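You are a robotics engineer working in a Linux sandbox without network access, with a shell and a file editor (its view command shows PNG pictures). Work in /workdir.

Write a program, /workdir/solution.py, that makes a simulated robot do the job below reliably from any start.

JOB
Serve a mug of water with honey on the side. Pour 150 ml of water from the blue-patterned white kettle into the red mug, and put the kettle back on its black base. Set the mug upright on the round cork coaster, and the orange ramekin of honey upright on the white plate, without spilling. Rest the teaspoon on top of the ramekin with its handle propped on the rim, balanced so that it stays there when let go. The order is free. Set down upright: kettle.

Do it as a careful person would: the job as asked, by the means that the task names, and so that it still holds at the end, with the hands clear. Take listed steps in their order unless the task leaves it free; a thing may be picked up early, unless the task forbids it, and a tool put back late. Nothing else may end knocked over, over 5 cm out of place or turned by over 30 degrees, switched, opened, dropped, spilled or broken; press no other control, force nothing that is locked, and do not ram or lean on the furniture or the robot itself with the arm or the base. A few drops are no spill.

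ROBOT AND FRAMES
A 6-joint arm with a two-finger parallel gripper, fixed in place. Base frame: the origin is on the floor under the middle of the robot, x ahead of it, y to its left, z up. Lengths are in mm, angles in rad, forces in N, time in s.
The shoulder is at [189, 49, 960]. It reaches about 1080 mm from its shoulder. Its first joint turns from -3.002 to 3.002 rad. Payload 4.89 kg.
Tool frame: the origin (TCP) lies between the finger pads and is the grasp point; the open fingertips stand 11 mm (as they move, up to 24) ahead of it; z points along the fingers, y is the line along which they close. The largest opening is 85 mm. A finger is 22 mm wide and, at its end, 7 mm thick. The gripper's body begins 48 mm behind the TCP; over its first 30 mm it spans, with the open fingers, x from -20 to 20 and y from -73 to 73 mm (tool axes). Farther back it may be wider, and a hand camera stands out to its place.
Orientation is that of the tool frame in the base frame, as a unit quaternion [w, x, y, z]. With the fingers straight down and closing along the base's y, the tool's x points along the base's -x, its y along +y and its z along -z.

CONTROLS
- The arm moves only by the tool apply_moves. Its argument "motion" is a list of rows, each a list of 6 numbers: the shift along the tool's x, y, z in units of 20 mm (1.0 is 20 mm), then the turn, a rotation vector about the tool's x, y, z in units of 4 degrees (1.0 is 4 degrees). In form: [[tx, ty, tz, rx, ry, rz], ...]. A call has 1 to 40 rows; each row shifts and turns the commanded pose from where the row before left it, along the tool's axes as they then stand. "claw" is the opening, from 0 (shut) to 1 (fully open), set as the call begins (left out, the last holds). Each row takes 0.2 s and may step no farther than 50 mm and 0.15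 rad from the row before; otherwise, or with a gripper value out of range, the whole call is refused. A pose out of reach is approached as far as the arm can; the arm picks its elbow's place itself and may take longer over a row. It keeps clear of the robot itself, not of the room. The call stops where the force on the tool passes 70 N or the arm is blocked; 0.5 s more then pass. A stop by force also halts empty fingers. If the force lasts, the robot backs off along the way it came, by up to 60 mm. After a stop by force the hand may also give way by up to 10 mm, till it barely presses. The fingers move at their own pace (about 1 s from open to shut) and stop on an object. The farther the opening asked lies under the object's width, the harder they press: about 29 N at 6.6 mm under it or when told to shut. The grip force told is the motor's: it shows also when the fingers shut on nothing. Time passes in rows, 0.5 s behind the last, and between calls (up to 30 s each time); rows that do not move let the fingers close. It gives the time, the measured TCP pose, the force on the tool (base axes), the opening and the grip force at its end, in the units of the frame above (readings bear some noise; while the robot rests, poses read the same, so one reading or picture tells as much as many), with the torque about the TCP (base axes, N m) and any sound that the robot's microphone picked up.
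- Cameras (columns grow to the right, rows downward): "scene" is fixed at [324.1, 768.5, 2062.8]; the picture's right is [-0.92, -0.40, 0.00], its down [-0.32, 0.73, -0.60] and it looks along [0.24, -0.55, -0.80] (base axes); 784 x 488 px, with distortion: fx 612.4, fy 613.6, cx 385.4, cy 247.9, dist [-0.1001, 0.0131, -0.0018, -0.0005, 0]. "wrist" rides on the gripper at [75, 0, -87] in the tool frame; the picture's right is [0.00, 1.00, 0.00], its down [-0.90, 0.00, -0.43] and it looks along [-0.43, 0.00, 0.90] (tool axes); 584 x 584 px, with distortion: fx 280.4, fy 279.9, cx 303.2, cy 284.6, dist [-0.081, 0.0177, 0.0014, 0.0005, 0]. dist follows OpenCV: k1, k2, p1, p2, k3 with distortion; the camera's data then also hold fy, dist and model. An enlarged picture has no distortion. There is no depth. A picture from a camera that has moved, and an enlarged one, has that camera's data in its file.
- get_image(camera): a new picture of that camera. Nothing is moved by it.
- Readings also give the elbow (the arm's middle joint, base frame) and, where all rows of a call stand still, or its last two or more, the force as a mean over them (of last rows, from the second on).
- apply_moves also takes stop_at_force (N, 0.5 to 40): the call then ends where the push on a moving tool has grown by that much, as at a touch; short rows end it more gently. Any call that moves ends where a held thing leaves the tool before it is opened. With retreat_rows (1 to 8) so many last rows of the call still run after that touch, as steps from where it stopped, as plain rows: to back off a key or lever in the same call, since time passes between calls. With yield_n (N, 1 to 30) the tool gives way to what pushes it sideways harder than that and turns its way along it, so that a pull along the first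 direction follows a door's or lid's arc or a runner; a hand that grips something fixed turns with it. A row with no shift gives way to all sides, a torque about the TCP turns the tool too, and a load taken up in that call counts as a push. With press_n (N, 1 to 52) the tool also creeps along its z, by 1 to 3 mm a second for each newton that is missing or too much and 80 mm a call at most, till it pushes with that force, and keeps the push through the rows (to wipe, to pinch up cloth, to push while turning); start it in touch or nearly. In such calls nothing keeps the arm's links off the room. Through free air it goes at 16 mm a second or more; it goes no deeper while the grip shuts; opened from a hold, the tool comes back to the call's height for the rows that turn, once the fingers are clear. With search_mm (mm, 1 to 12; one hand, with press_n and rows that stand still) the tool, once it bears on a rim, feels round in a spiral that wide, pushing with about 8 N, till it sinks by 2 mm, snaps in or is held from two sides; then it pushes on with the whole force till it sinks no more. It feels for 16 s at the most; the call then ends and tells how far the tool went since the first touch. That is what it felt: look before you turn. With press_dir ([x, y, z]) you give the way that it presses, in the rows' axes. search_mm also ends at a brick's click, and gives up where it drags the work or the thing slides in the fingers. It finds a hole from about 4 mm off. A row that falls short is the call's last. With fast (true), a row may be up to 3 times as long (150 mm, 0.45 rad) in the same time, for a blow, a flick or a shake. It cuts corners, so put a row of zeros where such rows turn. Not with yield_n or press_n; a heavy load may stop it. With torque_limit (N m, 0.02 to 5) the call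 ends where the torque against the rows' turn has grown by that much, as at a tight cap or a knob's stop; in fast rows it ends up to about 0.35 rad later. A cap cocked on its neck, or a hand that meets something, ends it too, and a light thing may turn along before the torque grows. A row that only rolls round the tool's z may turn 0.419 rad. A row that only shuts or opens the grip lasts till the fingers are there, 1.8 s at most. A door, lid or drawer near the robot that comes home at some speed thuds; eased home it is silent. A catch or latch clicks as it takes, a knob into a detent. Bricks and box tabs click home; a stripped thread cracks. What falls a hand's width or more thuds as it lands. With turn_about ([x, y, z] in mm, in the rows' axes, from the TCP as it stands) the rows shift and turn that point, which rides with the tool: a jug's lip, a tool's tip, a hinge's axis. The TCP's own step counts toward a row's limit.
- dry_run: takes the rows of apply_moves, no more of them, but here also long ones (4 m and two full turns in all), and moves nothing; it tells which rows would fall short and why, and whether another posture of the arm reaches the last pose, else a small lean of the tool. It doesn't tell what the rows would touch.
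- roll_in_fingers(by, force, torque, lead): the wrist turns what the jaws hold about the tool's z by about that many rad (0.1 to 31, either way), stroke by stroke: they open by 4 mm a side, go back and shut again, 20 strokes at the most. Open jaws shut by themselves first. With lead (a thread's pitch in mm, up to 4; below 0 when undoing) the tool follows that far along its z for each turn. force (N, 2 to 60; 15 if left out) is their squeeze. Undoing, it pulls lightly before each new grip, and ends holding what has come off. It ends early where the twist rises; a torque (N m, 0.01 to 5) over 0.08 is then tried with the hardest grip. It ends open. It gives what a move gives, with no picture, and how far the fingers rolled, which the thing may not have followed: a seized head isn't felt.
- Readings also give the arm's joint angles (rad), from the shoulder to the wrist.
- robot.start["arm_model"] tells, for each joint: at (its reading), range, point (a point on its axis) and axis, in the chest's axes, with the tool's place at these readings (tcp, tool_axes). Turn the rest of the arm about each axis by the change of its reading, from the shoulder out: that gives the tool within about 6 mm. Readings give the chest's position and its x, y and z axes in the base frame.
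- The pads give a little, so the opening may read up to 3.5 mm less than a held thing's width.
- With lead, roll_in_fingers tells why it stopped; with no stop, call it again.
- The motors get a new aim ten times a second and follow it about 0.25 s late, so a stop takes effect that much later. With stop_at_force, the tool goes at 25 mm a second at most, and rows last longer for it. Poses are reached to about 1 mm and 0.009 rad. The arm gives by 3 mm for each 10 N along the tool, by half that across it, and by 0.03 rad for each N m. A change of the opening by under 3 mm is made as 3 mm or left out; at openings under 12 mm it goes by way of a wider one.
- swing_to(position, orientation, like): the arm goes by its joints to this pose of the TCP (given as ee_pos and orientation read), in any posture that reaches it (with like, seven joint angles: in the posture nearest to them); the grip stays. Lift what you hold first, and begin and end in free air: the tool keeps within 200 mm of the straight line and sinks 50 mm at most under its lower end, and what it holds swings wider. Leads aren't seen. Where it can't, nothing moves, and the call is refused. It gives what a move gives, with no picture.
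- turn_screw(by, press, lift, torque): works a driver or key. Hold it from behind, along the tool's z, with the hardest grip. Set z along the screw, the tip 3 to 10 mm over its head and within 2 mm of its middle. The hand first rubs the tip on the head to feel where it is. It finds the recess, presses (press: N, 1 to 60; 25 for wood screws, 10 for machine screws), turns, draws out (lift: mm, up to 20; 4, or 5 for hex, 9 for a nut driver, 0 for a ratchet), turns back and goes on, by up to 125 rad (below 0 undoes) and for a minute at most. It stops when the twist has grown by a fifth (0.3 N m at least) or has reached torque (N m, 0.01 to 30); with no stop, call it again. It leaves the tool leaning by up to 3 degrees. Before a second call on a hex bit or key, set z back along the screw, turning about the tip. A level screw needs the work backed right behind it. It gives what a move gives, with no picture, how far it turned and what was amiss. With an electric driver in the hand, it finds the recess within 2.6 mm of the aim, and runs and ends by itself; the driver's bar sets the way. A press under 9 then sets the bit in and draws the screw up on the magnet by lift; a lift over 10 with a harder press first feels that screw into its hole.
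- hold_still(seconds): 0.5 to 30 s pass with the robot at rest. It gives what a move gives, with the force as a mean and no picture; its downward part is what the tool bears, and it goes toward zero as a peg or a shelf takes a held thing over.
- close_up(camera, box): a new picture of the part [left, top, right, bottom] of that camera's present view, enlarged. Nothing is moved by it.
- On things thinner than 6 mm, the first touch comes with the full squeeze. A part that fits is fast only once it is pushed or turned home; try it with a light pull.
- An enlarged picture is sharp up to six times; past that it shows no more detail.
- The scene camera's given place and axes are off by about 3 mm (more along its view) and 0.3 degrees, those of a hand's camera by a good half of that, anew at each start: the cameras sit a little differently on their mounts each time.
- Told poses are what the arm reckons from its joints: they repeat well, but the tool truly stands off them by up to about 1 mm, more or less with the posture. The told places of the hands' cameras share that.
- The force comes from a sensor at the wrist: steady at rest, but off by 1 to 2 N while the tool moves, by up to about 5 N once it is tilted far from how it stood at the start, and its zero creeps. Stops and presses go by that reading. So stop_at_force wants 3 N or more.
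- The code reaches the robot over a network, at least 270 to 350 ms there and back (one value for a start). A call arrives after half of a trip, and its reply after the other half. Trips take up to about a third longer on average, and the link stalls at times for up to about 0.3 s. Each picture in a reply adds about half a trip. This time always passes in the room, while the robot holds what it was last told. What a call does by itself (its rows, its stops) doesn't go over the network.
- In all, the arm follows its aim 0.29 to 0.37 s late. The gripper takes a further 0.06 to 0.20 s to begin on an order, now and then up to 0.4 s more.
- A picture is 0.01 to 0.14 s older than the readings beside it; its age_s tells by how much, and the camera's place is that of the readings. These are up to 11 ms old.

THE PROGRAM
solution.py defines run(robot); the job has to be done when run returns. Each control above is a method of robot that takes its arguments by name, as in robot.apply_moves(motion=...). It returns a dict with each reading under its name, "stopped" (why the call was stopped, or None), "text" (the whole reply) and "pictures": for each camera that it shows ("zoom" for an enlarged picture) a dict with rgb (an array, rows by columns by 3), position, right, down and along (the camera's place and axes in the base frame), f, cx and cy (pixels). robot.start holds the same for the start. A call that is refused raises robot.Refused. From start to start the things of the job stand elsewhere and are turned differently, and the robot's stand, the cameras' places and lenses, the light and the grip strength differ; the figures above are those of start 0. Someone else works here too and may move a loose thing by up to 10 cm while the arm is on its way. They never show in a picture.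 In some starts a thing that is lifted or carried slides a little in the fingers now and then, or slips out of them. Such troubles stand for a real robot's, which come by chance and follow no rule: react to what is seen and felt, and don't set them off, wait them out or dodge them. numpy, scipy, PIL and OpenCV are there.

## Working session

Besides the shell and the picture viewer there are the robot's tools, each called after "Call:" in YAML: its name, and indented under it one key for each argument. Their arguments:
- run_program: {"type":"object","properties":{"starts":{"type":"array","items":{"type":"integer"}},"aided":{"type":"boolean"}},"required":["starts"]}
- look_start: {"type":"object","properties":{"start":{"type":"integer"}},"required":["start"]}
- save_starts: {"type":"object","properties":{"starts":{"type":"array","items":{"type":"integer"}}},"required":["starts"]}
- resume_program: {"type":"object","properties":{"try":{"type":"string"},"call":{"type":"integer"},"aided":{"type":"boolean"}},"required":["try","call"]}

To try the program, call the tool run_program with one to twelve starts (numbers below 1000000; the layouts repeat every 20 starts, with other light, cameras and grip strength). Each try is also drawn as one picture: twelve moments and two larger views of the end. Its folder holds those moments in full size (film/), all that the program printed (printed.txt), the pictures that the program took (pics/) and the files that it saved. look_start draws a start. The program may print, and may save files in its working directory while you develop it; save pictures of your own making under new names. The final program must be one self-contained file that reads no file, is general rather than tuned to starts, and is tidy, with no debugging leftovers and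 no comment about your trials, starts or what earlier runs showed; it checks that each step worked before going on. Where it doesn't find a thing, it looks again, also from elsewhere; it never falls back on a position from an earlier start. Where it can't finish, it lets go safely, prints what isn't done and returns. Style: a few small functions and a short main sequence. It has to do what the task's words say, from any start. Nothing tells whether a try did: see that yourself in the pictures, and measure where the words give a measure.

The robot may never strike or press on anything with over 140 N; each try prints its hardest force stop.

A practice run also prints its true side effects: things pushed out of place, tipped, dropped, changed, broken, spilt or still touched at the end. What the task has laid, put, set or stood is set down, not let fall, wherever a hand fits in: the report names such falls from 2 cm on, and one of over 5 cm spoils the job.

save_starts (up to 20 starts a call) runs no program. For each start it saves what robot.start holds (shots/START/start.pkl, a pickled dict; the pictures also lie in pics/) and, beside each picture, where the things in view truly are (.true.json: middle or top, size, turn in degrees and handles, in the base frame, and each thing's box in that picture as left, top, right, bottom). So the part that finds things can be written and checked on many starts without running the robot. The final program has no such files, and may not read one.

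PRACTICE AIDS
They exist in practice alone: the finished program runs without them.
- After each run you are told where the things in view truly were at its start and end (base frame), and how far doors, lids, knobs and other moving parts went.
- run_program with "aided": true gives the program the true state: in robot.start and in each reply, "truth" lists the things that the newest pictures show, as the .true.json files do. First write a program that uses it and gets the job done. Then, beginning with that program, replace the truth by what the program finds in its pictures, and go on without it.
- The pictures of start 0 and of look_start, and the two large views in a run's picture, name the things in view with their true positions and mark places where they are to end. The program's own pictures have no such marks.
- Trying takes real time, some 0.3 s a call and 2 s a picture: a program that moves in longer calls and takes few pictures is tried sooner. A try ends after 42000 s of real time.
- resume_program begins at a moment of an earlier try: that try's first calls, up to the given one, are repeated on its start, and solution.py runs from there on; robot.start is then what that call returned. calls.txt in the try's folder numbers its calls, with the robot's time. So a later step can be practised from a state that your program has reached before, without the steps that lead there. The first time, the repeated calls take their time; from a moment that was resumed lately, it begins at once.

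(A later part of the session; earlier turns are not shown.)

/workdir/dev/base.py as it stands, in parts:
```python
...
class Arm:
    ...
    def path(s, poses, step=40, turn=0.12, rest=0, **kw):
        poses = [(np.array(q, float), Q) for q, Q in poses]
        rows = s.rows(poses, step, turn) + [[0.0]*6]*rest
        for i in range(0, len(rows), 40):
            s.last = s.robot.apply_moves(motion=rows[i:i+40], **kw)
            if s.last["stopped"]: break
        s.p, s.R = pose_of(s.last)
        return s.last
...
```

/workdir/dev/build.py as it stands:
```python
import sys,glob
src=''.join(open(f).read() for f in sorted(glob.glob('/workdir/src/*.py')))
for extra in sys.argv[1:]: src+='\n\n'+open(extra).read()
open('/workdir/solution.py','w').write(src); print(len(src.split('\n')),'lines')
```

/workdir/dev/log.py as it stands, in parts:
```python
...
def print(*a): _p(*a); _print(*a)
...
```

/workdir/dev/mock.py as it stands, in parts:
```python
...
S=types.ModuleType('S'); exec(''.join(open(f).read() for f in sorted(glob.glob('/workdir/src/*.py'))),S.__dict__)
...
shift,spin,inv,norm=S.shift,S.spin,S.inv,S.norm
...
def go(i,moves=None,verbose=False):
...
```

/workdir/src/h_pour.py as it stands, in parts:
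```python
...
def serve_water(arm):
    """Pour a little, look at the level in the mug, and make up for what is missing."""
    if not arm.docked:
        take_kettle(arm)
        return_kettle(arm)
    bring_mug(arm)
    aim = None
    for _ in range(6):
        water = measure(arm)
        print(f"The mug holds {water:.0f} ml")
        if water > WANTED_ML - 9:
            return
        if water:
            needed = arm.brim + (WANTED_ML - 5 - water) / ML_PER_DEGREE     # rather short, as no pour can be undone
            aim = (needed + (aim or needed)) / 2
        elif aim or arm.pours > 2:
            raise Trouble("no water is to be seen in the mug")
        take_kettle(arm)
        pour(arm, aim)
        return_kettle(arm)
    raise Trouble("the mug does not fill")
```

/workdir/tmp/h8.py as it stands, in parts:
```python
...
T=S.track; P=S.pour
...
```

```bash
cd /workdir; cat dev/mock.py; cat tmp/h8.py; cat tmp/h6.py
```

```text
"""Kinematic stand-in for the robot, with perfect sight, to test the planner and the logic."""
import sys,pickle,time,glob,types
sys.path.insert(0,'/workdir/tmp')
from lay import layout
S=types.ModuleType('S'); exec(''.join(open(f).read() for f in sorted(glob.glob('/workdir/src/*.py'))),S.__dict__)
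S2=types.ModuleType('S2'); exec(''.join(open(f).read() for f in sorted(glob.glob('/workdir/src/*.py'))).replace('joints[2] > 0.3','joints[2] > 0.05'),S2.__dict__)
import numpy as np
from scipy.spatial.transform import Rotation
np.set_printoptions(suppress=True,precision=1,linewidth=200)
shift,spin,inv,norm=S.shift,S.spin,S.inv,S.norm
class Refused(Exception): pass
class Mock:
    Refused=Refused
    def __init__(s,i,moves=None):
        s.start=pickle.load(open(f'/workdir/shots/{i}/start.pkl','rb')); s.k=S2.Arm(s); s.least=(9,''); s.pose=s.k.pose; s.q=s.k.joints
        s.T={k:shift(*c)@spin('z',y) for k,(c,y) in layout(i).items()}; s.T['base']=S.raised(s.T['kettle'],-16)
        for k,d in (moves or {}).items(): s.T[k]=shift(*d,0)@s.T[k]
        s.t=0; s.gap=85; s.held=None; s.ml=0; s.pics=0; s.calls=0; s.onset=65+i%8
    def reply(s,stopped=None):
        x,y,z,w=Rotation.from_matrix(s.pose[:3,:3]).as_quat(); s.calls+=1
        return {'orientation':[w,x,y,z],'ee_pos':s.pose[:3,3],'joint angles':np.insert(s.q,2,0),'finger_gap':s.gap,'finger_force':29*(s.gap<10 or bool(s.held)),'stopped':stopped,'time':s.t,'mean force':[0,0,(-15.2+s.ml/102)*(s.held=='kettle')]}
    def tick(s,dt):
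        s.t+=dt
        if s.held=='kettle':
            h=max(0,21*(S.tilt_of(s.T['kettle'])-s.onset)-s.ml); s.ml+=h*(1-np.exp(-dt/3.5))
    def floor(s,n):
        z=915
        for k,r in (('coaster',48),('plate',50),('base',20),('ramekin',30)):
            if k!=n and S.apart(s.T[k],s.T[n])<r and (k!='ramekin' or n=='spoon'): z=max(z,s.T[k][2,3]+S.SEAT[k])
        return z
    def apply_moves(s,motion,claw=None,stop_at_force=None):
        assert len(motion)<=40
        if claw is not None:
            s.gap=claw*85
            if claw>0: s.held=None; s.T['kettle']=S.standing(s.T['kettle'])
            else:
                n=min(('mug','ramekin','spoon','kettle'),key=lambda n:abs(norm((inv(s.T[n])@s.pose)[:3,3])-{'mug':97,'ramekin':66,'spoon':30,'kettle':168}[n]))
                s.phi=0; s.held=n; s.inh=inv(s.pose)@s.T[n]; s.gap=35 if n=='kettle' else 4
        s.tick(.3)
        for r in motion:
            assert norm(r[:3])*20<=50 and np.radians(norm(r[3:])*4)<=.15
            d=shift(*np.array(r[:3])*20); d[:3,:3]=Rotation.from_rotvec(np.array(r[3:])*4,degrees=True).as_matrix()
            s.pose=s.pose@d; q=s.k.solve(s.pose,s.q)
            if q is None: print('   MOCK: near a limit',s.q,s.pose[:3,3]); return s.reply('limit')
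            s.q=q; s.least=min(s.least,(round(float(q[2]),2),sys._getframe(2).f_code.co_name)); s.tick(max(.2,norm(r[:3])*20/25) if stop_at_force else .2)
            if s.held: s.T[s.held]=s.pose@s.inh
            if s.held=='kettle' and s.phi==0 and 936<s.T['kettle'][2,3]<960:
                d=S.heading_of(s.pose)-3-S.bearing(s.T['kettle'][:,0]); c=s.pose[:3,3]; s.T['kettle']=shift(*c)@spin('z',d)@shift(*-c)@s.T['kettle']; s.inh=inv(s.pose)@s.T['kettle']
            if s.held=='kettle' and 'slip' in sys.argv:
                roll=S.tilt_of(s.T['kettle']); s.phi=getattr(s,'phi',0)
                lo=np.interp(roll,[35,55,68],[0,14,29]); hi=np.interp(roll,[0,30,62],[-3,14,29]); want=s.phi+.5*(np.clip(s.phi,min(lo,hi),max(lo,hi))-s.phi)
                s.inh=spin('z',want-s.phi)@s.inh; s.phi=want
            if stop_at_force and ((s.held and s.T[s.held][2,3]<s.floor(s.held)) or s.pose[2,3]<938.5): s.tick(.5); return s.reply('touch')
        s.tick(.5); return s.reply()
    def swing_to(s,position,orientation,like):
        s.q=np.array(like)[S.JOINTS]; s.pose=s.k.links(s.q)[0]; s.tick(3.5); return s.reply()
    def hold_still(s,seconds):
        s.tick(.6+seconds/2); r=s.reply(); s.tick(.25+seconds/2); r['time']=s.t; return r
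def go(i,moves=None,verbose=False):
    m=Mock(i,moves); log=[]
    def look(arm,*a,**k): m.pics+=1; m.tick(.4); return types.SimpleNamespace(enlarged=lambda *a:None)
    S.Arm.look=look
    S.scene_guess=lambda v,n: shift(*m.T[n][:2,3]+[9,-8],915)
    def spot(v,n,near,reach):
        if np.abs((m.T[n]-near)[:2,3]).max()>reach: return None
        return shift(*m.T[n][:2,3],near[2,3])@spin('z',S.bearing(m.T[n][:,0]) if n in('mug','spoon') else 0)
    S.spot=spot; S.spot_kettle=lambda arm:m.T['kettle']; S.best_kettle=lambda v,g,*a:m.T['kettle']; S.water_in=lambda v,p:m.ml*(m.ml>34); S.sharpened=lambda v,k,p:k; S.best_circle=lambda v,n,*a:(m.T[n],1)
    def travel(arm,options,touching=None,**k):
        options=list(options); t0=time.time(); risks={}
        def risk(a,route,then,t): r=RISK(a,route,then,t); risks[id(route[-1]),len(route),round(route[0][2,3])]=r; return r
        S.Arm.risk=risk; mv=[]
        def move(a,*p,**kw):
            mv.append(p); S.Arm.move=MOVE; j=a.joints; least=(99,)
            names=['lcounter','rcounter','lwall','rwall','cabinet','curtain','plug','tap']+list(a.things.keys()&S.BALLS.keys()-{a.held,None})
            for q in [a.pose,*S.in_steps([a.pose,*p],20,5)]:
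                j2=a.solve(q,j); j=j if j2 is None else j2; g=a.gaps(j,None); least=min(least,(g.min(),names[g.argmin()]))
            LEAST.append(least); return MOVE(a,*p,**kw)
        S.Arm.move=move
        try: out=TRAVEL(arm,options,touching,**k)
        finally: S.Arm.move=MOVE
        p=mv[0]; rank=[j for j,o in enumerate(options) if o[0] is out[0]][0]; r=risks[id(p[-1]),len(p),round(p[0][2,3])]
        f=sys._getframe(1); who=f.f_code.co_name+':'+str(f.f_locals.get('name',arm.held))
        log.append((who,rank,len(p),r,time.time()-t0,LEAST[-1]))
        if verbose: print('  %6.1f %-22s rank %d route %d (z %.0f) risk %.1f  to %s  q %s  %.1fs'%(m.t,who,rank,len(p),p[0][2,3],r,out[0][:3,3],np.round(arm.joints,2),time.time()-t0))
        return out
    S.Arm.travel=travel
    S.run(m)
    print(i,m.least,'time %.0f calls %d pics %d ml %.0f plan %.0fs'%(m.t,m.calls,m.pics,m.ml,sum(l[4] for l in log)),' '.join(dict.fromkeys('%s[r%d,%d,%.0f %s]'%(*l[:4],'%.0f %s'%l[5] if l[5][0]<15 else '') for l in log if l[3]>8 or l[5][0]<10 or 'kettle:' in l[0] and l[1])))
LEAST=[]
TRAVEL,RISK,MOVE=S.Arm.travel,S.Arm.risk,S.Arm.move
if __name__=='__main__':
    ids=[int(a) for a in sys.argv[1:] if a.isdigit()]
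    for i in ids or range(20): go(i,verbose='v' in sys.argv)
import sys; sys.argv.append('slip'); sys.path.insert(0,'dev')
import mock; S=mock.S
T=S.track; P=S.pour
for i in (0,10,14):
  for skip,n in ((0,1),(3,4),(4,4),(5,5),(7,4)):
    st={'skip':None,'n':n}
    def track(arm):
        if st['skip'] is not None:
            if st['skip']>0: st['skip']-=1
            elif st['n']>0: st['n']-=1; raise S.Trouble('blind')
        return T(arm)
    def pour(arm,aim):
        P(arm,aim)
        if st['skip'] is None: st['skip']=skip
    S.track=track; S.pour=pour
    print('--',i,skip,n); mock.go(i)
import sys,io,contextlib; sys.path.insert(0,'dev'); sys.path.insert(0,'tmp')
import mock; S=mock.S; np=mock.np
from lay import layout
R={'mug':55,'ramekin':42,'coaster':48,'plate':85,'spoon':30,'kettle':95}
def water(arm): S.bring_mug(arm); S.measure(arm)
S.serve_water=water
part=int(sys.argv[1]); names=sys.argv[2:]
for name in names:
  for i in range(part,20,2):
    lay=layout(i); room=S.shift(*lay['kettle'][0][:2],0)@S.spin('z',45)
    for a in range(0,360,60):
        a+=i*17; d=75*np.array([np.cos(np.radians(a)),np.sin(np.radians(a))]); c=np.array(lay[name][0][:2])+d
        x,y,_=S.put(S.inv(room),[*c,0]); r=R[name]
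        if x>225-r or y<-205+r or (x<-415+r and y>425-r): continue
        if any(np.linalg.norm(c-np.array(lay[k][0][:2]))<r+R[k]+10 for k in R if k!=name): continue
        out=io.StringIO()
        with contextlib.redirect_stdout(out): mock.go(i,{name:d})
        t=out.getvalue()
        if 'Trouble' in t or 'MOCK' in t or 'Not done' in t: print('BAD',name,i,a%360,c,'room %.0f %.0f r %.0f'%(x,y,np.hypot(c[0]-60,c[1])),[l for l in dict.fromkeys(t.split('\n')) if 'holds' not in l][:3],flush=True)
        else: print('ok',name,i,a%360,t.split('\n')[-2].split('plan')[1],flush=True)
```

```bash
cd /workdir; cat > tmp/h10.py <<'E'
import sys; sys.argv.append('slip'); sys.path.insert(0,'dev')
import mock; S=mock.S; np=mock.np
P=S.pour
for i in (0,10):
  for d in ((-15,0),(-21,0),(-40,30),(-70,-60),(0,90)):
    st={'n':0}
    def pour(arm,aim):
        P(arm,aim)
        if not st['n']: st['n']=1; arm.robot.T['base']=S.shift(*d,0)@arm.robot.T['base']
        st['arm']=arm
    S.pour=pour
    print('--',i,d); mock.go(i); m=st['arm'].robot; print('   off', (m.T['kettle']-m.T['base'])[:3,3])
E
python3 tmp/h10.py | grep -v holds | cut -c1-120; python3 dev/mock.py slip | grep -v holds | cut -c1-100 | grep -c Done; python3 tmp/h8.py | grep -v holds | grep -E "^--|one|Trouble" | uniq -c | cut -c1-100 | head -60; python3 dev/build.py; python3 -m pyflakes solution.py 2>&1 | head; grep -c _L solution.py
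```

```text
-- 0 (-15, 0)
Done
0 (0.44, 'move') time 544 calls 209 pics 117 ml 141 plan 3s carry_kettle:kettle[r2,1,0 ] carry_kettle:kettle[r1,1,0 ] ca
   off [14.7 -0.2 16. ]
-- 0 (-21, 0)
Trouble: the kettle was not felt to land
Trouble: the kettle was not felt to land
Trouble: the kettle was not felt to land
Trouble: the kettle was not felt to land
Trouble: the kettle was not felt to land
Trouble: the kettle was not felt to land
Trouble: the kettle was not felt to land
Trouble: the kettle was not felt to land
Trouble: the kettle was not felt to land
Trouble: the kettle was not felt to land
Trouble: the kettle was not felt to land
Trouble: the kettle was not felt to land
Trouble: the kettle was not felt to land
Trouble: the kettle was not felt to land
Trouble: the kettle was not felt to land
Trouble: the kettle was not felt to land
Trouble: there is no clear way
Not done: water in the mug, kettle on its base
0 (0.44, 'move') time 757 calls 242 pics 137 ml 45 plan 6s carry_kettle:kettle[r2,1,0 ] carry_kettle:kettle[r1,1,0 ] loo
   off [21. -0.  0.]
-- 0 (-40, 30)
Done
0 (0.44, 'move') time 548 calls 211 pics 119 ml 141 plan 3s carry_kettle:kettle[r2,1,0 ] carry_kettle:kettle[r1,1,0 ] ca
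   off [-0.3 -0.2 16. ]
-- 0 (-70, -60)
Done
0 (0.44, 'move') time 552 calls 211 pics 119 ml 141 plan 2s carry_kettle:kettle[r2,1,0 ] carry_kettle:kettle[r1,1,0 ]
   off [-0.3 -0.2 16. ]
-- 0 (0, 90)
Trouble: the mug does not fill
Done
0 (0.32, 'move') time 950 calls 354 pics 213 ml 141 plan 9s carry_kettle:kettle[r2,1,0 ] carry_kettle:kettle[r1,1,0 ] ca
   off [-0.3 -0.2 16. ]
-- 10 (-15, 0)
Done
10 (0.33, 'take_kettle') time 541 calls 204 pics 116 ml 141 plan 6s take_kettle:None[r1,1,0 ] carry_kettle:kettle[r2,1,0
   off [14.7 -0.3 16. ]
-- 10 (-21, 0)
Trouble: the kettle was not felt to land
Trouble: the kettle was not felt to land
Trouble: the kettle was not felt to land
Trouble: the kettle was not felt to land
Trouble: the kettle was not felt to land
Trouble: the kettle was not felt to land
Trouble: the kettle was not felt to land
Trouble: the kettle was not felt to land
Trouble: the kettle was not felt to land
Trouble: the kettle was not felt to land
Trouble: the kettle was not felt to land
Trouble: the kettle was not felt to land
Trouble: the kettle was not felt to land
Trouble: the kettle was not felt to land
Trouble: the kettle was not felt to land
Trouble: the kettle was not felt to land
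Trouble: there is no clear way
Not done: water in the mug, kettle on its base
10 (0.32, 'take_kettle') time 766 calls 248 pics 139 ml 85 plan 8s take_kettle:None[r1,1,0 ] carry_kettle:kettle[r2,1,0 
   off [21. -0.  0.]
-- 10 (-40, 30)
Done
10 (0.39, 'move') time 550 calls 206 pics 118 ml 141 plan 6s take_kettle:None[r1,1,0 ] carry_kettle:kettle[r2,1,0 ] carr
   off [-0.3 -0.2 16. ]
-- 10 (-70, -60)
Done
10 (0.39, 'take_kettle') time 549 calls 206 pics 118 ml 141 plan 5s take_kettle:None[r1,1,0 ] carry_kettle:kettle[r2,1,0
   off [-0.3 -0.2 16. ]
-- 10 (0, 90)
Done
10 (0.39, 'take_kettle') time 541 calls 206 pics 118 ml 141 plan 7s take_kettle:None[r1,1,0 ] carry_kettle:kettle[r2,1,0
   off [-0.3 -0.3 16. ]
20
      1 -- 0 0 1
      1 Trouble: blind
      1 Done
      1 -- 0 3 4
      4 Trouble: blind
      1 Trouble: there is no clear way
      1 Done
      1 -- 0 4 4
      4 Trouble: blind
      1 Trouble: there is no clear way
      1 Done
      1 0 (0.44, 'move') time 625 calls 235 pics 123 ml 141 plan 3s carry_kettle:kettle[r2,1,0 ] car
      1 -- 0 5 5
      4 Trouble: blind
      1 Trouble: there is no clear way
      1 Trouble: blind
      1 Done
      1 -- 0 7 4
      4 Trouble: blind
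      1 Trouble: there is no clear way
      1 Done
      1 0 (0.44, 'move') time 632 calls 238 pics 126 ml 141 plan 3s carry_kettle:kettle[r2,1,0 ] car
      1 -- 10 0 1
      1 Trouble: blind
      1 Done
      1 10 (0.33, 'take_kettle') time 543 calls 206 pics 117 ml 141 plan 6s take_kettle:None[r1,1,0 
      1 -- 10 3 4
      4 Trouble: blind
      1 Trouble: there is no clear way
      1 Done
      1 10 (0.33, 'take_kettle') time 606 calls 228 pics 120 ml 141 plan 7s take_kettle:None[r1,1,0 
      1 -- 10 4 4
      4 Trouble: blind
      1 Trouble: there is no clear way
      1 Done
      1 10 (0.33, 'take_kettle') time 621 calls 230 pics 122 ml 141 plan 7s take_kettle:None[r1,1,0 
      1 -- 10 5 5
      4 Trouble: blind
      1 Trouble: there is no clear way
      1 Trouble: blind
      1 Done
      1 10 (0.33, 'take_kettle') time 616 calls 230 pics 121 ml 141 plan 7s take_kettle:None[r1,1,0 
      1 -- 10 7 4
      4 Trouble: blind
      1 Trouble: there is no clear way
      1 Done
      1 10 (0.33, 'take_kettle') time 625 calls 233 pics 125 ml 141 plan 6s take_kettle:None[r1,1,0 
      1 -- 14 0 1
      1 Trouble: blind
      1 Done
      1 14 (0.34, 'take_kettle') time 411 calls 161 pics 87 ml 141 plan 9s take_kettle:None[r6,1,0 ]
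      1 -- 14 3 4
      4 Trouble: blind
      1 Trouble: there is no clear way
      1 Done
      1 14 (0.32, 'take_kettle') time 472 calls 183 pics 90 ml 141 plan 9s take_kettle:None[r6,1,0 ]
      1 -- 14 4 4
      4 Trouble: blind
      1 Trouble: there is no clear way
      1 Done
1098 lines
python3.13: No module named pyflakes
1
```

```bash
cd /workdir; python3 tmp/h10.py | grep -A14 -- "-- 0 (0, 90)" | cut -c1-120; for r in runs/025*; do echo $r $(grep -E "WATER|BRIM|== pour" $r/log.txt | awk '{if($3=="WATER")printf "W%s ",$4; else if($3=="BRIM") printf "B%s ",$4; else printf "aim%s ",$7}'); done; grep -n "_L" solution.py
```

```text
-- 0 (0, 90)
The mug holds 0 ml
The mug holds 45 ml
The mug holds 141 ml
The mug holds 141 ml
The mug holds 141 ml
The mug holds 141 ml
Trouble: the mug does not fill
The mug holds 141 ml
Done
0 (0.32, 'move') time 950 calls 354 pics 213 ml 141 plan 8s carry_kettle:kettle[r2,1,0 ] carry_kettle:kettle[r1,1,0 ] ca
   off [-0.3 -0.2 16. ]
-- 10 (-15, 0)
The mug holds 0 ml
The mug holds 85 ml
runs/025_start1021 W0.0 aim[] B74.90 W73.7 aim[78.2] B78.09 W149.2
runs/025_start1023 W0.0 aim[] B71.46 W86.1 aim[74.2] B74.30 W149.2
runs/025_start1024 W0.0 aim[] B72.00 W15.7 aim[78.0] B78.13 W143.0
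runs/025_start1025 W0.0 aim[] B71.23 W0.0 aim[] B74.27 W79.9 aim[77.3] B77.28 W146.1
runs/025_start1027 W0.0 aim[] B73.91 W91.3 aim[76.4] B76.57 W158.6
runs/025_start1030 W0.0 aim[] B70.97 W52.0 aim[75.3] B75.25
runs/025_start1032 W0.0 aim[] B73.30 W58.2 aim[77.3] B77.05 W133.7 aim[77.4] B77.30 W143.0
runs/025_start1033 W0.0 aim[] B70.45 W57.1 aim[74.5] B74.55 W148.2
runs/025_start1034 W0.0 aim[] B70.46 W57.1 aim[74.5] B74.45 W145.1
runs/025_start1036 W0.0 aim[] B68.77 W74.7 aim[72.0] B71.79 W152.4
runs/025_start1037 W0.0 aim[] B73.06 W84.0 aim[75.9] B75.89 W129.6 aim[76.2] B76.14 W150.3
runs/025_start1038 W0.0 aim[] B68.74 W59.2 aim[72.7] B72.64 W154.4
150:        seen = cv2.remap(smooth, self.pixels(points).astype(np.float32), None, cv2.INTER_LINEAR,
```

```bash
cd /workdir; python3 - <<'E'
p='src/h_pour.py'; s=open(p).read()
a="            aim = (needed + (aim or needed)) / 2\n"
assert s.count(a)==1
s=s.replace(a,"            aim = max((needed + aim) / 2, aim + 0.1) if aim else needed\n")
open(p,'w').write(s)
E
python3 tmp/h10.py | grep -A8 -- "-- 0 (0, 90)" | cut -c1-120; python3 dev/mock.py slip | grep -v holds | cut -c1-70 | grep -v "^Done"; python3 dev/build.py; cp solution.py tmp/sol_026.py; awk 'length>120' solution.py
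```

```text
-- 0 (0, 90)
The mug holds 0 ml
The mug holds 45 ml
The mug holds 141 ml
The mug holds 142 ml
Done
0 (0.32, 'move') time 547 calls 208 pics 118 ml 142 plan 4s carry_kettle:kettle[r2,1,0 ] carry_kettle:kettle[r1,1,0 ] ca
   off [-0.3 -0.2 16. ]
-- 10 (-15, 0)
0 (0.44, 'move') time 545 calls 209 pics 117 ml 142 plan 3s carry_kett
1 (0.33, 'move') time 546 calls 206 pics 116 ml 142 plan 5s carry_kett
2 (0.36, 'take_kettle') time 524 calls 193 pics 113 ml 143 plan 5s car
3 (0.37, 'move') time 539 calls 203 pics 115 ml 143 plan 3s carry_kett
4 (0.31, 'take_kettle') time 407 calls 159 pics 86 ml 142 plan 5s take
5 (0.3, 'move') time 404 calls 159 pics 86 ml 142 plan 4s take_kettle:
6 (0.32, 'move') time 408 calls 159 pics 86 ml 141 plan 4s carry_kettl
7 (0.32, 'take_kettle') time 407 calls 159 pics 86 ml 141 plan 5s take
8 (0.47, 'move') time 525 calls 197 pics 113 ml 142 plan 4s carry_kett
9 (0.32, 'take_kettle') time 544 calls 206 pics 116 ml 142 plan 6s tak
10 (0.33, 'take_kettle') time 542 calls 204 pics 116 ml 143 plan 5s ta
11 (0.44, 'move') time 541 calls 203 pics 115 ml 143 plan 5s carry_ket
12 (0.32, 'take_kettle') time 414 calls 159 pics 86 ml 142 plan 8s tak
13 (0.3, 'move') time 408 calls 158 pics 85 ml 142 plan 4s carry_kettl
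14 (0.34, 'take_kettle') time 408 calls 159 pics 86 ml 141 plan 9s tak
15 (0.29, 'take_kettle') time 530 calls 201 pics 115 ml 142 plan 8s ta
16 (0.32, 'take_kettle') time 538 calls 208 pics 116 ml 142 plan 7s ta
17 (0.45, 'move') time 541 calls 206 pics 116 ml 142 plan 6s carry_ket
18 (0.33, 'move') time 542 calls 203 pics 115 ml 143 plan 6s carry_ket
19 (0.29, 'take_kettle') time 526 calls 204 pics 116 ml 143 plan 7s ta
1098 lines
```

Call:
run_program:
  starts: [1040,1041,1042,1046,1048,1049,1050,1051,1053,1055,1057,1059]
  aided: false

```text
start 1040: the program ran to its end; ended at 539 s after 263 calls; force stops 0; side effects: none; picture: runs/026_start1040/film.png
truly, at the start (base frame, mm): ceramic kettle middle [1028.0, -40.0, 1020.0], turned -143.0 degrees; mug middle [597.0, 351.0, 962.0], turned 81.0 degrees; cork coaster middle [509.0, 55.0, 918.0], turned 27.0 degrees; ramekin middle [555.0, -141.0, 936.0], turned -142.0 degrees; side plate middle [594.0, -349.0, 927.0], turned 59.0 degrees; teaspoon middle [453.0, -101.0, 919.0], turned 147.0 degrees; faucet spout middle [358.0, -722.0, 1248.0], turned to 0.0 degrees (shut -35.0, open 70.0)
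truly, at the end (base frame, mm): ceramic kettle middle [1028.0, -39.0, 1020.0], turned -143.0 degrees; mug middle [522.0, 68.0, 967.0], turned 49.0 degrees; cork coaster middle [509.0, 55.0, 918.0], turned 27.0 degrees; ramekin middle [596.0, -350.0, 941.0], turned -161.0 degrees; side plate middle [594.0, -349.0, 927.0], turned 59.0 degrees; teaspoon middle [606.0, -345.0, 965.0], turned 117.0 degrees; cake fork middle [431.0, 177.0, 919.0], turned -45.0 degrees
truly, parts that move: faucet spout turns from -35 (shut) to 70 (open) degrees: 0 at the start, 0 to 0 on the way, 0 at the end; sink light switch turns from 0 (shut) to 40 (open) degrees: 40 at the start, 40 to 40 on the way, 40 at the end; kettle lid turns from 0 (shut) to 82 (open) degrees: -0 at the start, -0 to -0 on the way, -0 at the end; kettle switch turns from 0 (shut) to 14 (open) degrees: -0 at the start, -0 to -0 on the way, -0 at the end
Trouble: the mug has moved
The mug holds 0 ml
The mug holds 123 ml
The mug holds 150 ml
Done

start 1041: the program ran to its end; ended at 723 s after 332 calls; force stops 0; side effects: none; picture: runs/026_start1041/film.png
truly, at the start (base frame, mm): ceramic kettle middle [1064.0, -75.0, 1020.0], turned -143.0 degrees; mug middle [684.0, 39.0, 962.0], turned -11.0 degrees; cork coaster middle [504.0, 11.0, 918.0], turned -83.0 degrees; ramekin middle [608.0, -105.0, 936.0], turned 168.0 degrees; side plate middle [751.0, -360.0, 927.0], turned -81.0 degrees; teaspoon middle [578.0, -237.0, 919.0], turned 23.0 degrees; cake fork middle [467.0, 142.0, 919.0], turned -45.0 degrees
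truly, at the end (base frame, mm): ceramic kettle middle [1066.0, -76.0, 1020.0], turned -142.0 degrees; mug middle [523.0, 6.0, 968.0], turned -15.0 degrees; cork coaster middle [504.0, 11.0, 918.0], turned -83.0 degrees; ramekin middle [754.0, -359.0, 941.0], turned 91.0 degrees; side plate middle [751.0, -360.0, 927.0], turned -81.0 degrees; teaspoon middle [753.0, -371.0, 965.0], turned 3.0 degrees; cake fork middle [467.0, 142.0, 919.0], turned -45.0 degrees
truly, parts that move: kettle lid turns from 0 (shut) to 82 (open) degrees: -0 at the start, -0 to -0 on the way, -0 at the end; sink light switch turns from 0 (shut) to 40 (open) degrees: 40 at the start, 40 to 40 on the way, 40 at the end; pan drawer slides from 0 (shut) to 450 (open) mm: 0 at the start, 0 to 0 on the way, 0 at the end; kettle switch turns from 0 (shut) to 14 (open) degrees: -0 at the start, -0 to -0 on the way, -0 at the end
The mug holds 0 ml
The mug holds 72 ml
The mug holds 136 ml
The mug holds 149 ml
Done

start 1042: the program ran to its end; ended at 703 s after 319 calls; force stops 0; side effects: none; picture: runs/026_start1042/film.png
truly, at the start (base frame, mm): ceramic kettle middle [1064.0, -4.0, 1020.0], turned -143.0 degrees; mug middle [739.0, 342.0, 962.0], turned 26.0 degrees; cork coaster middle [542.0, 3.0, 918.0], turned 44.0 degrees; ramekin middle [713.0, 144.0, 936.0], turned -50.0 degrees; side plate middle [698.0, -387.0, 927.0], turned 38.0 degrees; teaspoon middle [680.0, -206.0, 919.0], turned -61.0 degrees; cake fork middle [467.0, 212.0, 919.0], turned -45.0 degrees
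truly, at the end (base frame, mm): ceramic kettle middle [1062.0, -3.0, 1020.0], turned -143.0 degrees; mug middle [556.0, 3.0, 967.0], turned -6.0 degrees; cork coaster middle [542.0, 3.0, 918.0], turned 44.0 degrees; ramekin middle [694.0, -386.0, 941.0], turned -41.0 degrees; side plate middle [698.0, -387.0, 927.0], turned 38.0 degrees; teaspoon middle [684.0, -391.0, 965.0], turned -61.0 degrees; cake fork middle [467.0, 212.0, 919.0], turned -45.0 degrees
truly, parts that move: sink light switch turns from 0 (shut) to 40 (open) degrees: 40 at the start, 40 to 40 on the way, 40 at the end; faucet spout turns from -35 (shut) to 70 (open) degrees: 0 at the start, 0 to 0 on the way, 0 at the end; kettle lid turns from 0 (shut) to 82 (open) degrees: -0 at the start, -0 to -0 on the way, -0 at the end; kettle switch turns from 0 (shut) to 14 (open) degrees: -0 at the start, -0 to -0 on the way, -0 at the end; pan drawer slides from 0 (shut) to 450 (open) mm: 0 at the start, 0 to 0 on the way, 0 at the end
The mug holds 0 ml
The mug holds 0 ml
The mug holds 61 ml
The mug holds 146 ml
Done

start 1046: the program ran to its end; ended at 547 s after 257 calls; force stops 0; side effects: none; picture: runs/026_start1046/film.png
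truly, at the start (base frame, mm): ceramic kettle middle [1064.0, -75.0, 1020.0], turned -143.0 degrees; mug middle [769.0, 303.0, 962.0], turned 124.0 degrees; cork coaster middle [622.0, -8.0, 918.0], turned -134.0 degrees; ramekin middle [774.0, -165.0, 936.0], turned 145.0 degrees; side plate middle [628.0, -359.0, 927.0], turned 60.0 degrees; teaspoon middle [448.0, -266.0, 919.0], turned -136.0 degrees; cake fork middle [467.0, 142.0, 919.0], turned -45.0 degrees
truly, at the end (base frame, mm): ceramic kettle middle [1064.0, -72.0, 1020.0], turned -144.0 degrees; mug middle [616.0, 10.0, 967.0], turned 103.0 degrees; cork coaster middle [622.0, -8.0, 918.0], turned -134.0 degrees; ramekin middle [624.0, -360.0, 941.0], turned 122.0 degrees; side plate middle [628.0, -359.0, 927.0], turned 60.0 degrees; teaspoon middle [615.0, -364.0, 965.0], turned -63.0 degrees; cake fork middle [467.0, 142.0, 919.0], turned -45.0 degrees
truly, parts that move: sink light switch turns from 0 (shut) to 40 (open) degrees: 40 at the start, 40 to 40 on the way, 40 at the end; kettle lid turns from 0 (shut) to 82 (open) degrees: -0 at the start, -0 to -0 on the way, -0 at the end
The mug holds 0 ml
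The mug holds 59 ml
The mug holds 145 ml
Trouble: the arm fell short: stopped in row 9: the held thing left the tool; the commanded pose is now the measured one
Trouble: the arm fell short: stopped in row 9: the held thing left the tool; the commanded pose is now the measured one
Done

start 1048: the program ran to its end; ended at 543 s after 257 calls; force stops 0; side effects: none; picture: runs/026_start1048/film.png
truly, at the start (base frame, mm): ceramic kettle middle [1028.0, -39.0, 1020.0], turned -143.0 degrees; mug middle [671.0, 312.0, 962.0], turned 156.0 degrees; cork coaster middle [554.0, 20.0, 918.0], turned -28.0 degrees; ramekin middle [672.0, -182.0, 936.0], turned 54.0 degrees; side plate middle [652.0, -414.0, 927.0], turned -107.0 degrees; teaspoon middle [484.0, -200.0, 919.0], turned -155.0 degrees; cake fork middle [431.0, 177.0, 919.0], turned -45.0 degrees
truly, at the end (base frame, mm): ceramic kettle middle [1028.0, -39.0, 1020.0], turned -142.0 degrees; mug middle [541.0, 33.0, 967.0], turned 135.0 degrees; cork coaster middle [554.0, 20.0, 918.0], turned -28.0 degrees; ramekin middle [656.0, -412.0, 941.0], turned 67.0 degrees; side plate middle [652.0, -414.0, 927.0], turned -107.0 degrees; teaspoon middle [645.0, -414.0, 965.0], turned -65.0 degrees; cake fork middle [431.0, 177.0, 919.0], turned -45.0 degrees
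truly, parts that move: faucet spout turns from -35 (shut) to 70 (open) degrees: 0 at the start, 0 to 0 on the way, 0 at the end; kettle lid turns from 0 (shut) to 82 (open) degrees: -0 at the start, -0 to -0 on the way, -0 at the end; kettle switch turns from 0 (shut) to 14 (open) degrees: -0 at the start, -0 to -0 on the way, 0 at the end; sink light switch turns from 0 (shut) to 40 (open) degrees: 40 at the start, 40 to 40 on the way, 40 at the end
The mug holds 0 ml
The mug holds 83 ml
The mug holds 165 ml
Trouble: the arm fell short: stopped in row 5: the held thing left the tool; the commanded pose is now the measured one
Done

start 1049: the program ran to its end; ended at 1059 s after 477 calls; force stops 0; side effects: none; picture: runs/026_start1049/film.png
truly, at the start (base frame, mm): ceramic kettle middle [1099.0, -39.0, 1020.0], turned -143.0 degrees; mug middle [685.0, 375.0, 962.0], turned -44.0 degrees; cork coaster middle [710.0, 89.0, 918.0], turned 6.0 degrees; ramekin middle [776.0, -33.0, 936.0], turned -15.0 degrees; side plate middle [746.0, -340.0, 927.0], turned -122.0 degrees; teaspoon middle [627.0, -129.0, 919.0], turned 45.0 degrees; cake fork middle [502.0, 177.0, 919.0], turned -45.0 degrees
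truly, at the end (base frame, mm): ceramic kettle middle [1101.0, -41.0, 1020.0], turned -136.0 degrees; mug middle [715.0, 73.0, 967.0], turned -71.0 degrees; cork coaster middle [710.0, 89.0, 918.0], turned 6.0 degrees; ramekin middle [744.0, -340.0, 941.0], turned -40.0 degrees; side plate middle [746.0, -340.0, 927.0], turned -122.0 degrees; teaspoon middle [753.0, -334.0, 965.0], turned 124.0 degrees; cake fork middle [502.0, 177.0, 919.0], turned -45.0 degrees
truly, parts that move: sink light switch turns from 0 (shut) to 40 (open) degrees: 40 at the start, 40 to 40 on the way, 40 at the end; kettle lid turns from 0 (shut) to 82 (open) degrees: -0 at the start, -0 to -0 on the way, -0 at the end; kettle switch turns from 0 (shut) to 14 (open) degrees: -0 at the start, -0 to -0 on the way, 0 at the end
The mug holds 0 ml
The mug holds 55 ml
The mug holds 119 ml
The mug holds 135 ml
The mug holds 138 ml
The mug holds 149 ml
Done

start 1050: the program ran to its end; ended at 532 s after 253 calls; force stops 0; side effects: none; picture: runs/026_start1050/film.png
truly, at the start (base frame, mm): ceramic kettle middle [1064.0, 67.0, 1020.0], turned -143.0 degrees; mug middle [775.0, 251.0, 962.0], turned 156.0 degrees; cork coaster middle [590.0, 216.0, 918.0], turned 43.0 degrees; ramekin middle [492.0, -58.0, 936.0], turned 92.0 degrees; side plate middle [692.0, -290.0, 927.0], turned 83.0 degrees; teaspoon middle [734.0, -106.0, 919.0], turned 33.0 degrees; faucet spout middle [393.0, -616.0, 1248.0], turned to 0.0 degrees (shut -35.0, open 70.0)
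truly, at the end (base frame, mm): ceramic kettle middle [1064.0, 64.0, 1020.0], turned -142.0 degrees; mug middle [571.0, 218.0, 967.0], turned 165.0 degrees; cork coaster middle [590.0, 217.0, 918.0], turned 43.0 degrees; ramekin middle [690.0, -287.0, 941.0], turned 104.0 degrees; side plate middle [692.0, -290.0, 927.0], turned 83.0 degrees; teaspoon middle [696.0, -280.0, 965.0], turned 125.0 degrees; cake fork middle [467.0, 283.0, 919.0], turned -45.0 degrees
truly, parts that move: faucet spout turns from -35 (shut) to 70 (open) degrees: 0 at the start, 0 to 0 on the way, 0 at the end; kettle lid turns from 0 (shut) to 82 (open) degrees: -0 at the start, -0 to -0 on the way, -0 at the end; sink light switch turns from 0 (shut) to 40 (open) degrees: 40 at the start, 40 to 40 on the way, 40 at the end; kettle switch turns from 0 (shut) to 14 (open) degrees: -0 at the start, -0 to -0 on the way, -0 at the end
The mug holds 0 ml
The mug holds 41 ml
The mug holds 148 ml
Done

start 1051: the program ran to its end; ended at 558 s after 263 calls; force stops 0; side effects: none; picture: runs/026_start1051/film.png
truly, at the start (base frame, mm): ceramic kettle middle [1028.0, -39.0, 1020.0], turned -143.0 degrees; mug middle [669.0, 368.0, 962.0], turned -20.0 degrees; cork coaster middle [594.0, 7.0, 918.0], turned -102.0 degrees; ramekin middle [467.0, 53.0, 936.0], turned -47.0 degrees; side plate middle [758.0, -240.0, 927.0], turned -98.0 degrees; teaspoon middle [480.0, -114.0, 919.0], turned 91.0 degrees
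truly, at the end (base frame, mm): ceramic kettle middle [1029.0, -39.0, 1020.0], turned -143.0 degrees; mug middle [602.0, -5.0, 968.0], turned -57.0 degrees; cork coaster middle [594.0, 7.0, 918.0], turned -102.0 degrees; ramekin middle [758.0, -238.0, 941.0], turned -77.0 degrees; side plate middle [758.0, -240.0, 927.0], turned -98.0 degrees; teaspoon middle [768.0, -235.0, 965.0], turned 101.0 degrees; cake fork middle [431.0, 177.0, 919.0], turned -45.0 degrees
truly, parts that move: kettle lid turns from 0 (shut) to 82 (open) degrees: -0 at the start, -0 to -0 on the way, -0 at the end; sink light switch turns from 0 (shut) to 40 (open) degrees: 40 at the start, 40 to 40 on the way, 40 at the end
Trouble: the mug has moved
The mug holds 0 ml
The mug holds 69 ml
The mug holds 147 ml
Done

start 1053: the program ran to its end; ended at 559 s after 258 calls; force stops 0; side effects: none; picture: runs/026_start1053/film.png
truly, at the start (base frame, mm): ceramic kettle middle [1028.0, -40.0, 1020.0], turned -143.0 degrees; mug middle [742.0, 124.0, 962.0], turned -152.0 degrees; cork coaster middle [595.0, 16.0, 918.0], turned 21.0 degrees; ramekin middle [754.0, -93.0, 936.0], turned -75.0 degrees; side plate middle [721.0, -339.0, 927.0], turned 141.0 degrees; teaspoon middle [441.0, -223.0, 919.0], turned 0.0 degrees
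truly, at the end (base frame, mm): ceramic kettle middle [1029.0, -44.0, 1020.0], turned -141.0 degrees; mug middle [577.0, 14.0, 967.0], turned -166.0 degrees; cork coaster middle [595.0, 16.0, 918.0], turned 21.0 degrees; ramekin middle [718.0, -340.0, 941.0], turned -98.0 degrees; side plate middle [721.0, -339.0, 927.0], turned 141.0 degrees; teaspoon middle [720.0, -352.0, 965.0], turned 2.0 degrees; cake fork middle [431.0, 177.0, 919.0], turned -45.0 degrees
truly, parts that move: kettle lid turns from 0 (shut) to 82 (open) degrees: -0 at the start, -0 to -0 on the way, -0 at the end; sink light switch turns from 0 (shut) to 40 (open) degrees: 40 at the start, 40 to 40 on the way, 40 at the end
The mug holds 0 ml
The mug holds 34 ml
The mug holds 142 ml
Done

start 1055: the program ran to its end; ended at 863 s after 385 calls; force stops 0; side effects: none; picture: runs/026_start1055/film.png
truly, at the start (base frame, mm): ceramic kettle middle [1099.0, 31.0, 1020.0], turned -143.0 degrees; mug middle [762.0, 460.0, 962.0], turned 123.0 degrees; cork coaster middle [647.0, 257.0, 918.0], turned 145.0 degrees; ramekin middle [708.0, -46.0, 936.0], turned 64.0 degrees; side plate middle [793.0, -267.0, 927.0], turned 146.0 degrees; teaspoon middle [593.0, -181.0, 919.0], turned -26.0 degrees; faucet spout middle [428.0, -651.0, 1248.0], turned to 0.0 degrees (shut -35.0, open 70.0)
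truly, at the end (base frame, mm): ceramic kettle middle [1099.0, 31.0, 1020.0], turned -132.0 degrees; mug middle [635.0, 271.0, 967.0], turned 126.0 degrees; cork coaster middle [647.0, 257.0, 918.0], turned 145.0 degrees; ramekin middle [794.0, -265.0, 941.0], turned 46.0 degrees; side plate middle [793.0, -267.0, 927.0], turned 146.0 degrees; teaspoon middle [782.0, -260.0, 965.0], turned -110.0 degrees; cake fork middle [502.0, 248.0, 919.0], turned -45.0 degrees
truly, parts that move: faucet spout turns from -35 (shut) to 70 (open) degrees: 0 at the start, 0 to 0 on the way, 0 at the end; sink light switch turns from 0 (shut) to 40 (open) degrees: 40 at the start, 40 to 40 on the way, 40 at the end; kettle lid turns from 0 (shut) to 82 (open) degrees: -0 at the start, -0 to -0 on the way, -0 at the end; kettle switch turns from 0 (shut) to 14 (open) degrees: -0 at the start, -0 to -0 on the way, 0 at the end; pan drawer slides from 0 (shut) to 450 (open) mm: 0 at the start, 0 to 0 on the way, 0 at the end
The mug holds 0 ml
The mug holds 66 ml
The mug holds 122 ml
The mug holds 141 ml
The mug holds 152 ml
Done

start 1057: the program ran to its end; ended at 562 s after 273 calls; force stops 0; side effects: none; picture: runs/026_start1057/film.png
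truly, at the start (base frame, mm): ceramic kettle middle [1028.0, -39.0, 1020.0], turned -143.0 degrees; mug middle [817.0, 196.0, 962.0], turned -55.0 degrees; cork coaster middle [537.0, 82.0, 918.0], turned -112.0 degrees; ramekin middle [704.0, 1.0, 936.0], turned 25.0 degrees; side plate middle [709.0, -305.0, 927.0], turned 67.0 degrees; teaspoon middle [539.0, -122.0, 919.0], turned 23.0 degrees
truly, at the end (base frame, mm): ceramic kettle middle [1029.0, -39.0, 1020.0], turned -142.0 degrees; mug middle [538.0, 66.0, 967.0], turned -75.0 degrees; cork coaster middle [537.0, 82.0, 918.0], turned -112.0 degrees; ramekin middle [708.0, -305.0, 941.0], turned -4.0 degrees; side plate middle [709.0, -305.0, 927.0], turned 67.0 degrees; teaspoon middle [709.0, -316.0, 965.0], turned 4.0 degrees; cake fork middle [431.0, 177.0, 919.0], turned -45.0 degrees
truly, parts that move: kettle lid turns from 0 (shut) to 82 (open) degrees: -0 at the start, -0 to -0 on the way, -0 at the end; kettle switch turns from 0 (shut) to 14 (open) degrees: -0 at the start, -0 to -0 on the way, -0 at the end; pan drawer slides from 0 (shut) to 450 (open) mm: 0 at the start, 0 to 0 on the way, 0 at the end; sink light switch turns from 0 (shut) to 40 (open) degrees: 40 at the start, 40 to 40 on the way, 40 at the end
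Trouble: the mug has moved
The mug holds 0 ml
The mug holds 67 ml
The mug holds 146 ml
Done

start 1059: the program ran to its end; ended at 511 s after 263 calls; force stops 0; side effects: none; picture: runs/026_start1059/film.png
truly, at the start (base frame, mm): ceramic kettle middle [1099.0, 31.0, 1020.0], turned -143.0 degrees; mug middle [908.0, 285.0, 962.0], turned 134.0 degrees; cork coaster middle [566.0, 76.0, 918.0], turned -144.0 degrees; ramekin middle [847.0, 132.0, 936.0], turned -160.0 degrees; side plate middle [706.0, -58.0, 927.0], turned -105.0 degrees; teaspoon middle [464.0, -117.0, 919.0], turned 72.0 degrees
truly, at the end (base frame, mm): ceramic kettle middle [1099.0, 31.0, 1020.0], turned -131.0 degrees; mug middle [553.0, 87.0, 968.0], turned 129.0 degrees; cork coaster middle [566.0, 76.0, 918.0], turned -144.0 degrees; ramekin middle [703.0, -61.0, 941.0], turned 175.0 degrees; side plate middle [706.0, -58.0, 927.0], turned -105.0 degrees; teaspoon middle [711.0, -68.0, 965.0], turned 55.0 degrees; cake fork middle [502.0, 248.0, 919.0], turned -45.0 degrees
truly, parts that move: kettle lid turns from 0 (shut) to 82 (open) degrees: -0 at the start, -0 to -0 on the way, -0 at the end; sink light switch turns from 0 (shut) to 40 (open) degrees: 40 at the start, 40 to 40 on the way, 40 at the end; kettle switch turns from 0 (shut) to 14 (open) degrees: -0 at the start, -0 to -0 on the way, 0 at the end
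The mug holds 0 ml
The mug holds 61 ml
The mug holds 142 ml
Done
```

```bash
cd /workdir; cmp solution.py tmp/sol_026.py && echo same; ls runs/026_start1048 runs/026_start1048/film; for s in 1046 1048; do echo == $s; grep -n -i -B3 -A3 "left the tool" runs/026_start$s/calls.txt | cut -c1-260; done; head -5 runs/026_start1048/calls.txt | cut -c1-300
```

```text
same
runs/026_start1048:
calls.txt
film
film.png
pics
printed.txt
solution.py

runs/026_start1048/film:
00_0s.png
01_28s.png
02_54s.png
03_81s.png
04_118s.png
05_143s.png
06_178s.png
07_232s.png
08_303s.png
09_361s.png
10_453s.png
11_543s.png
== 1046
== 1048
1 4.0 s apply_moves
2 4.3 s get_image
3 4.8 s close_up
4 9.8 s apply_moves
5 10.1 s get_image
```

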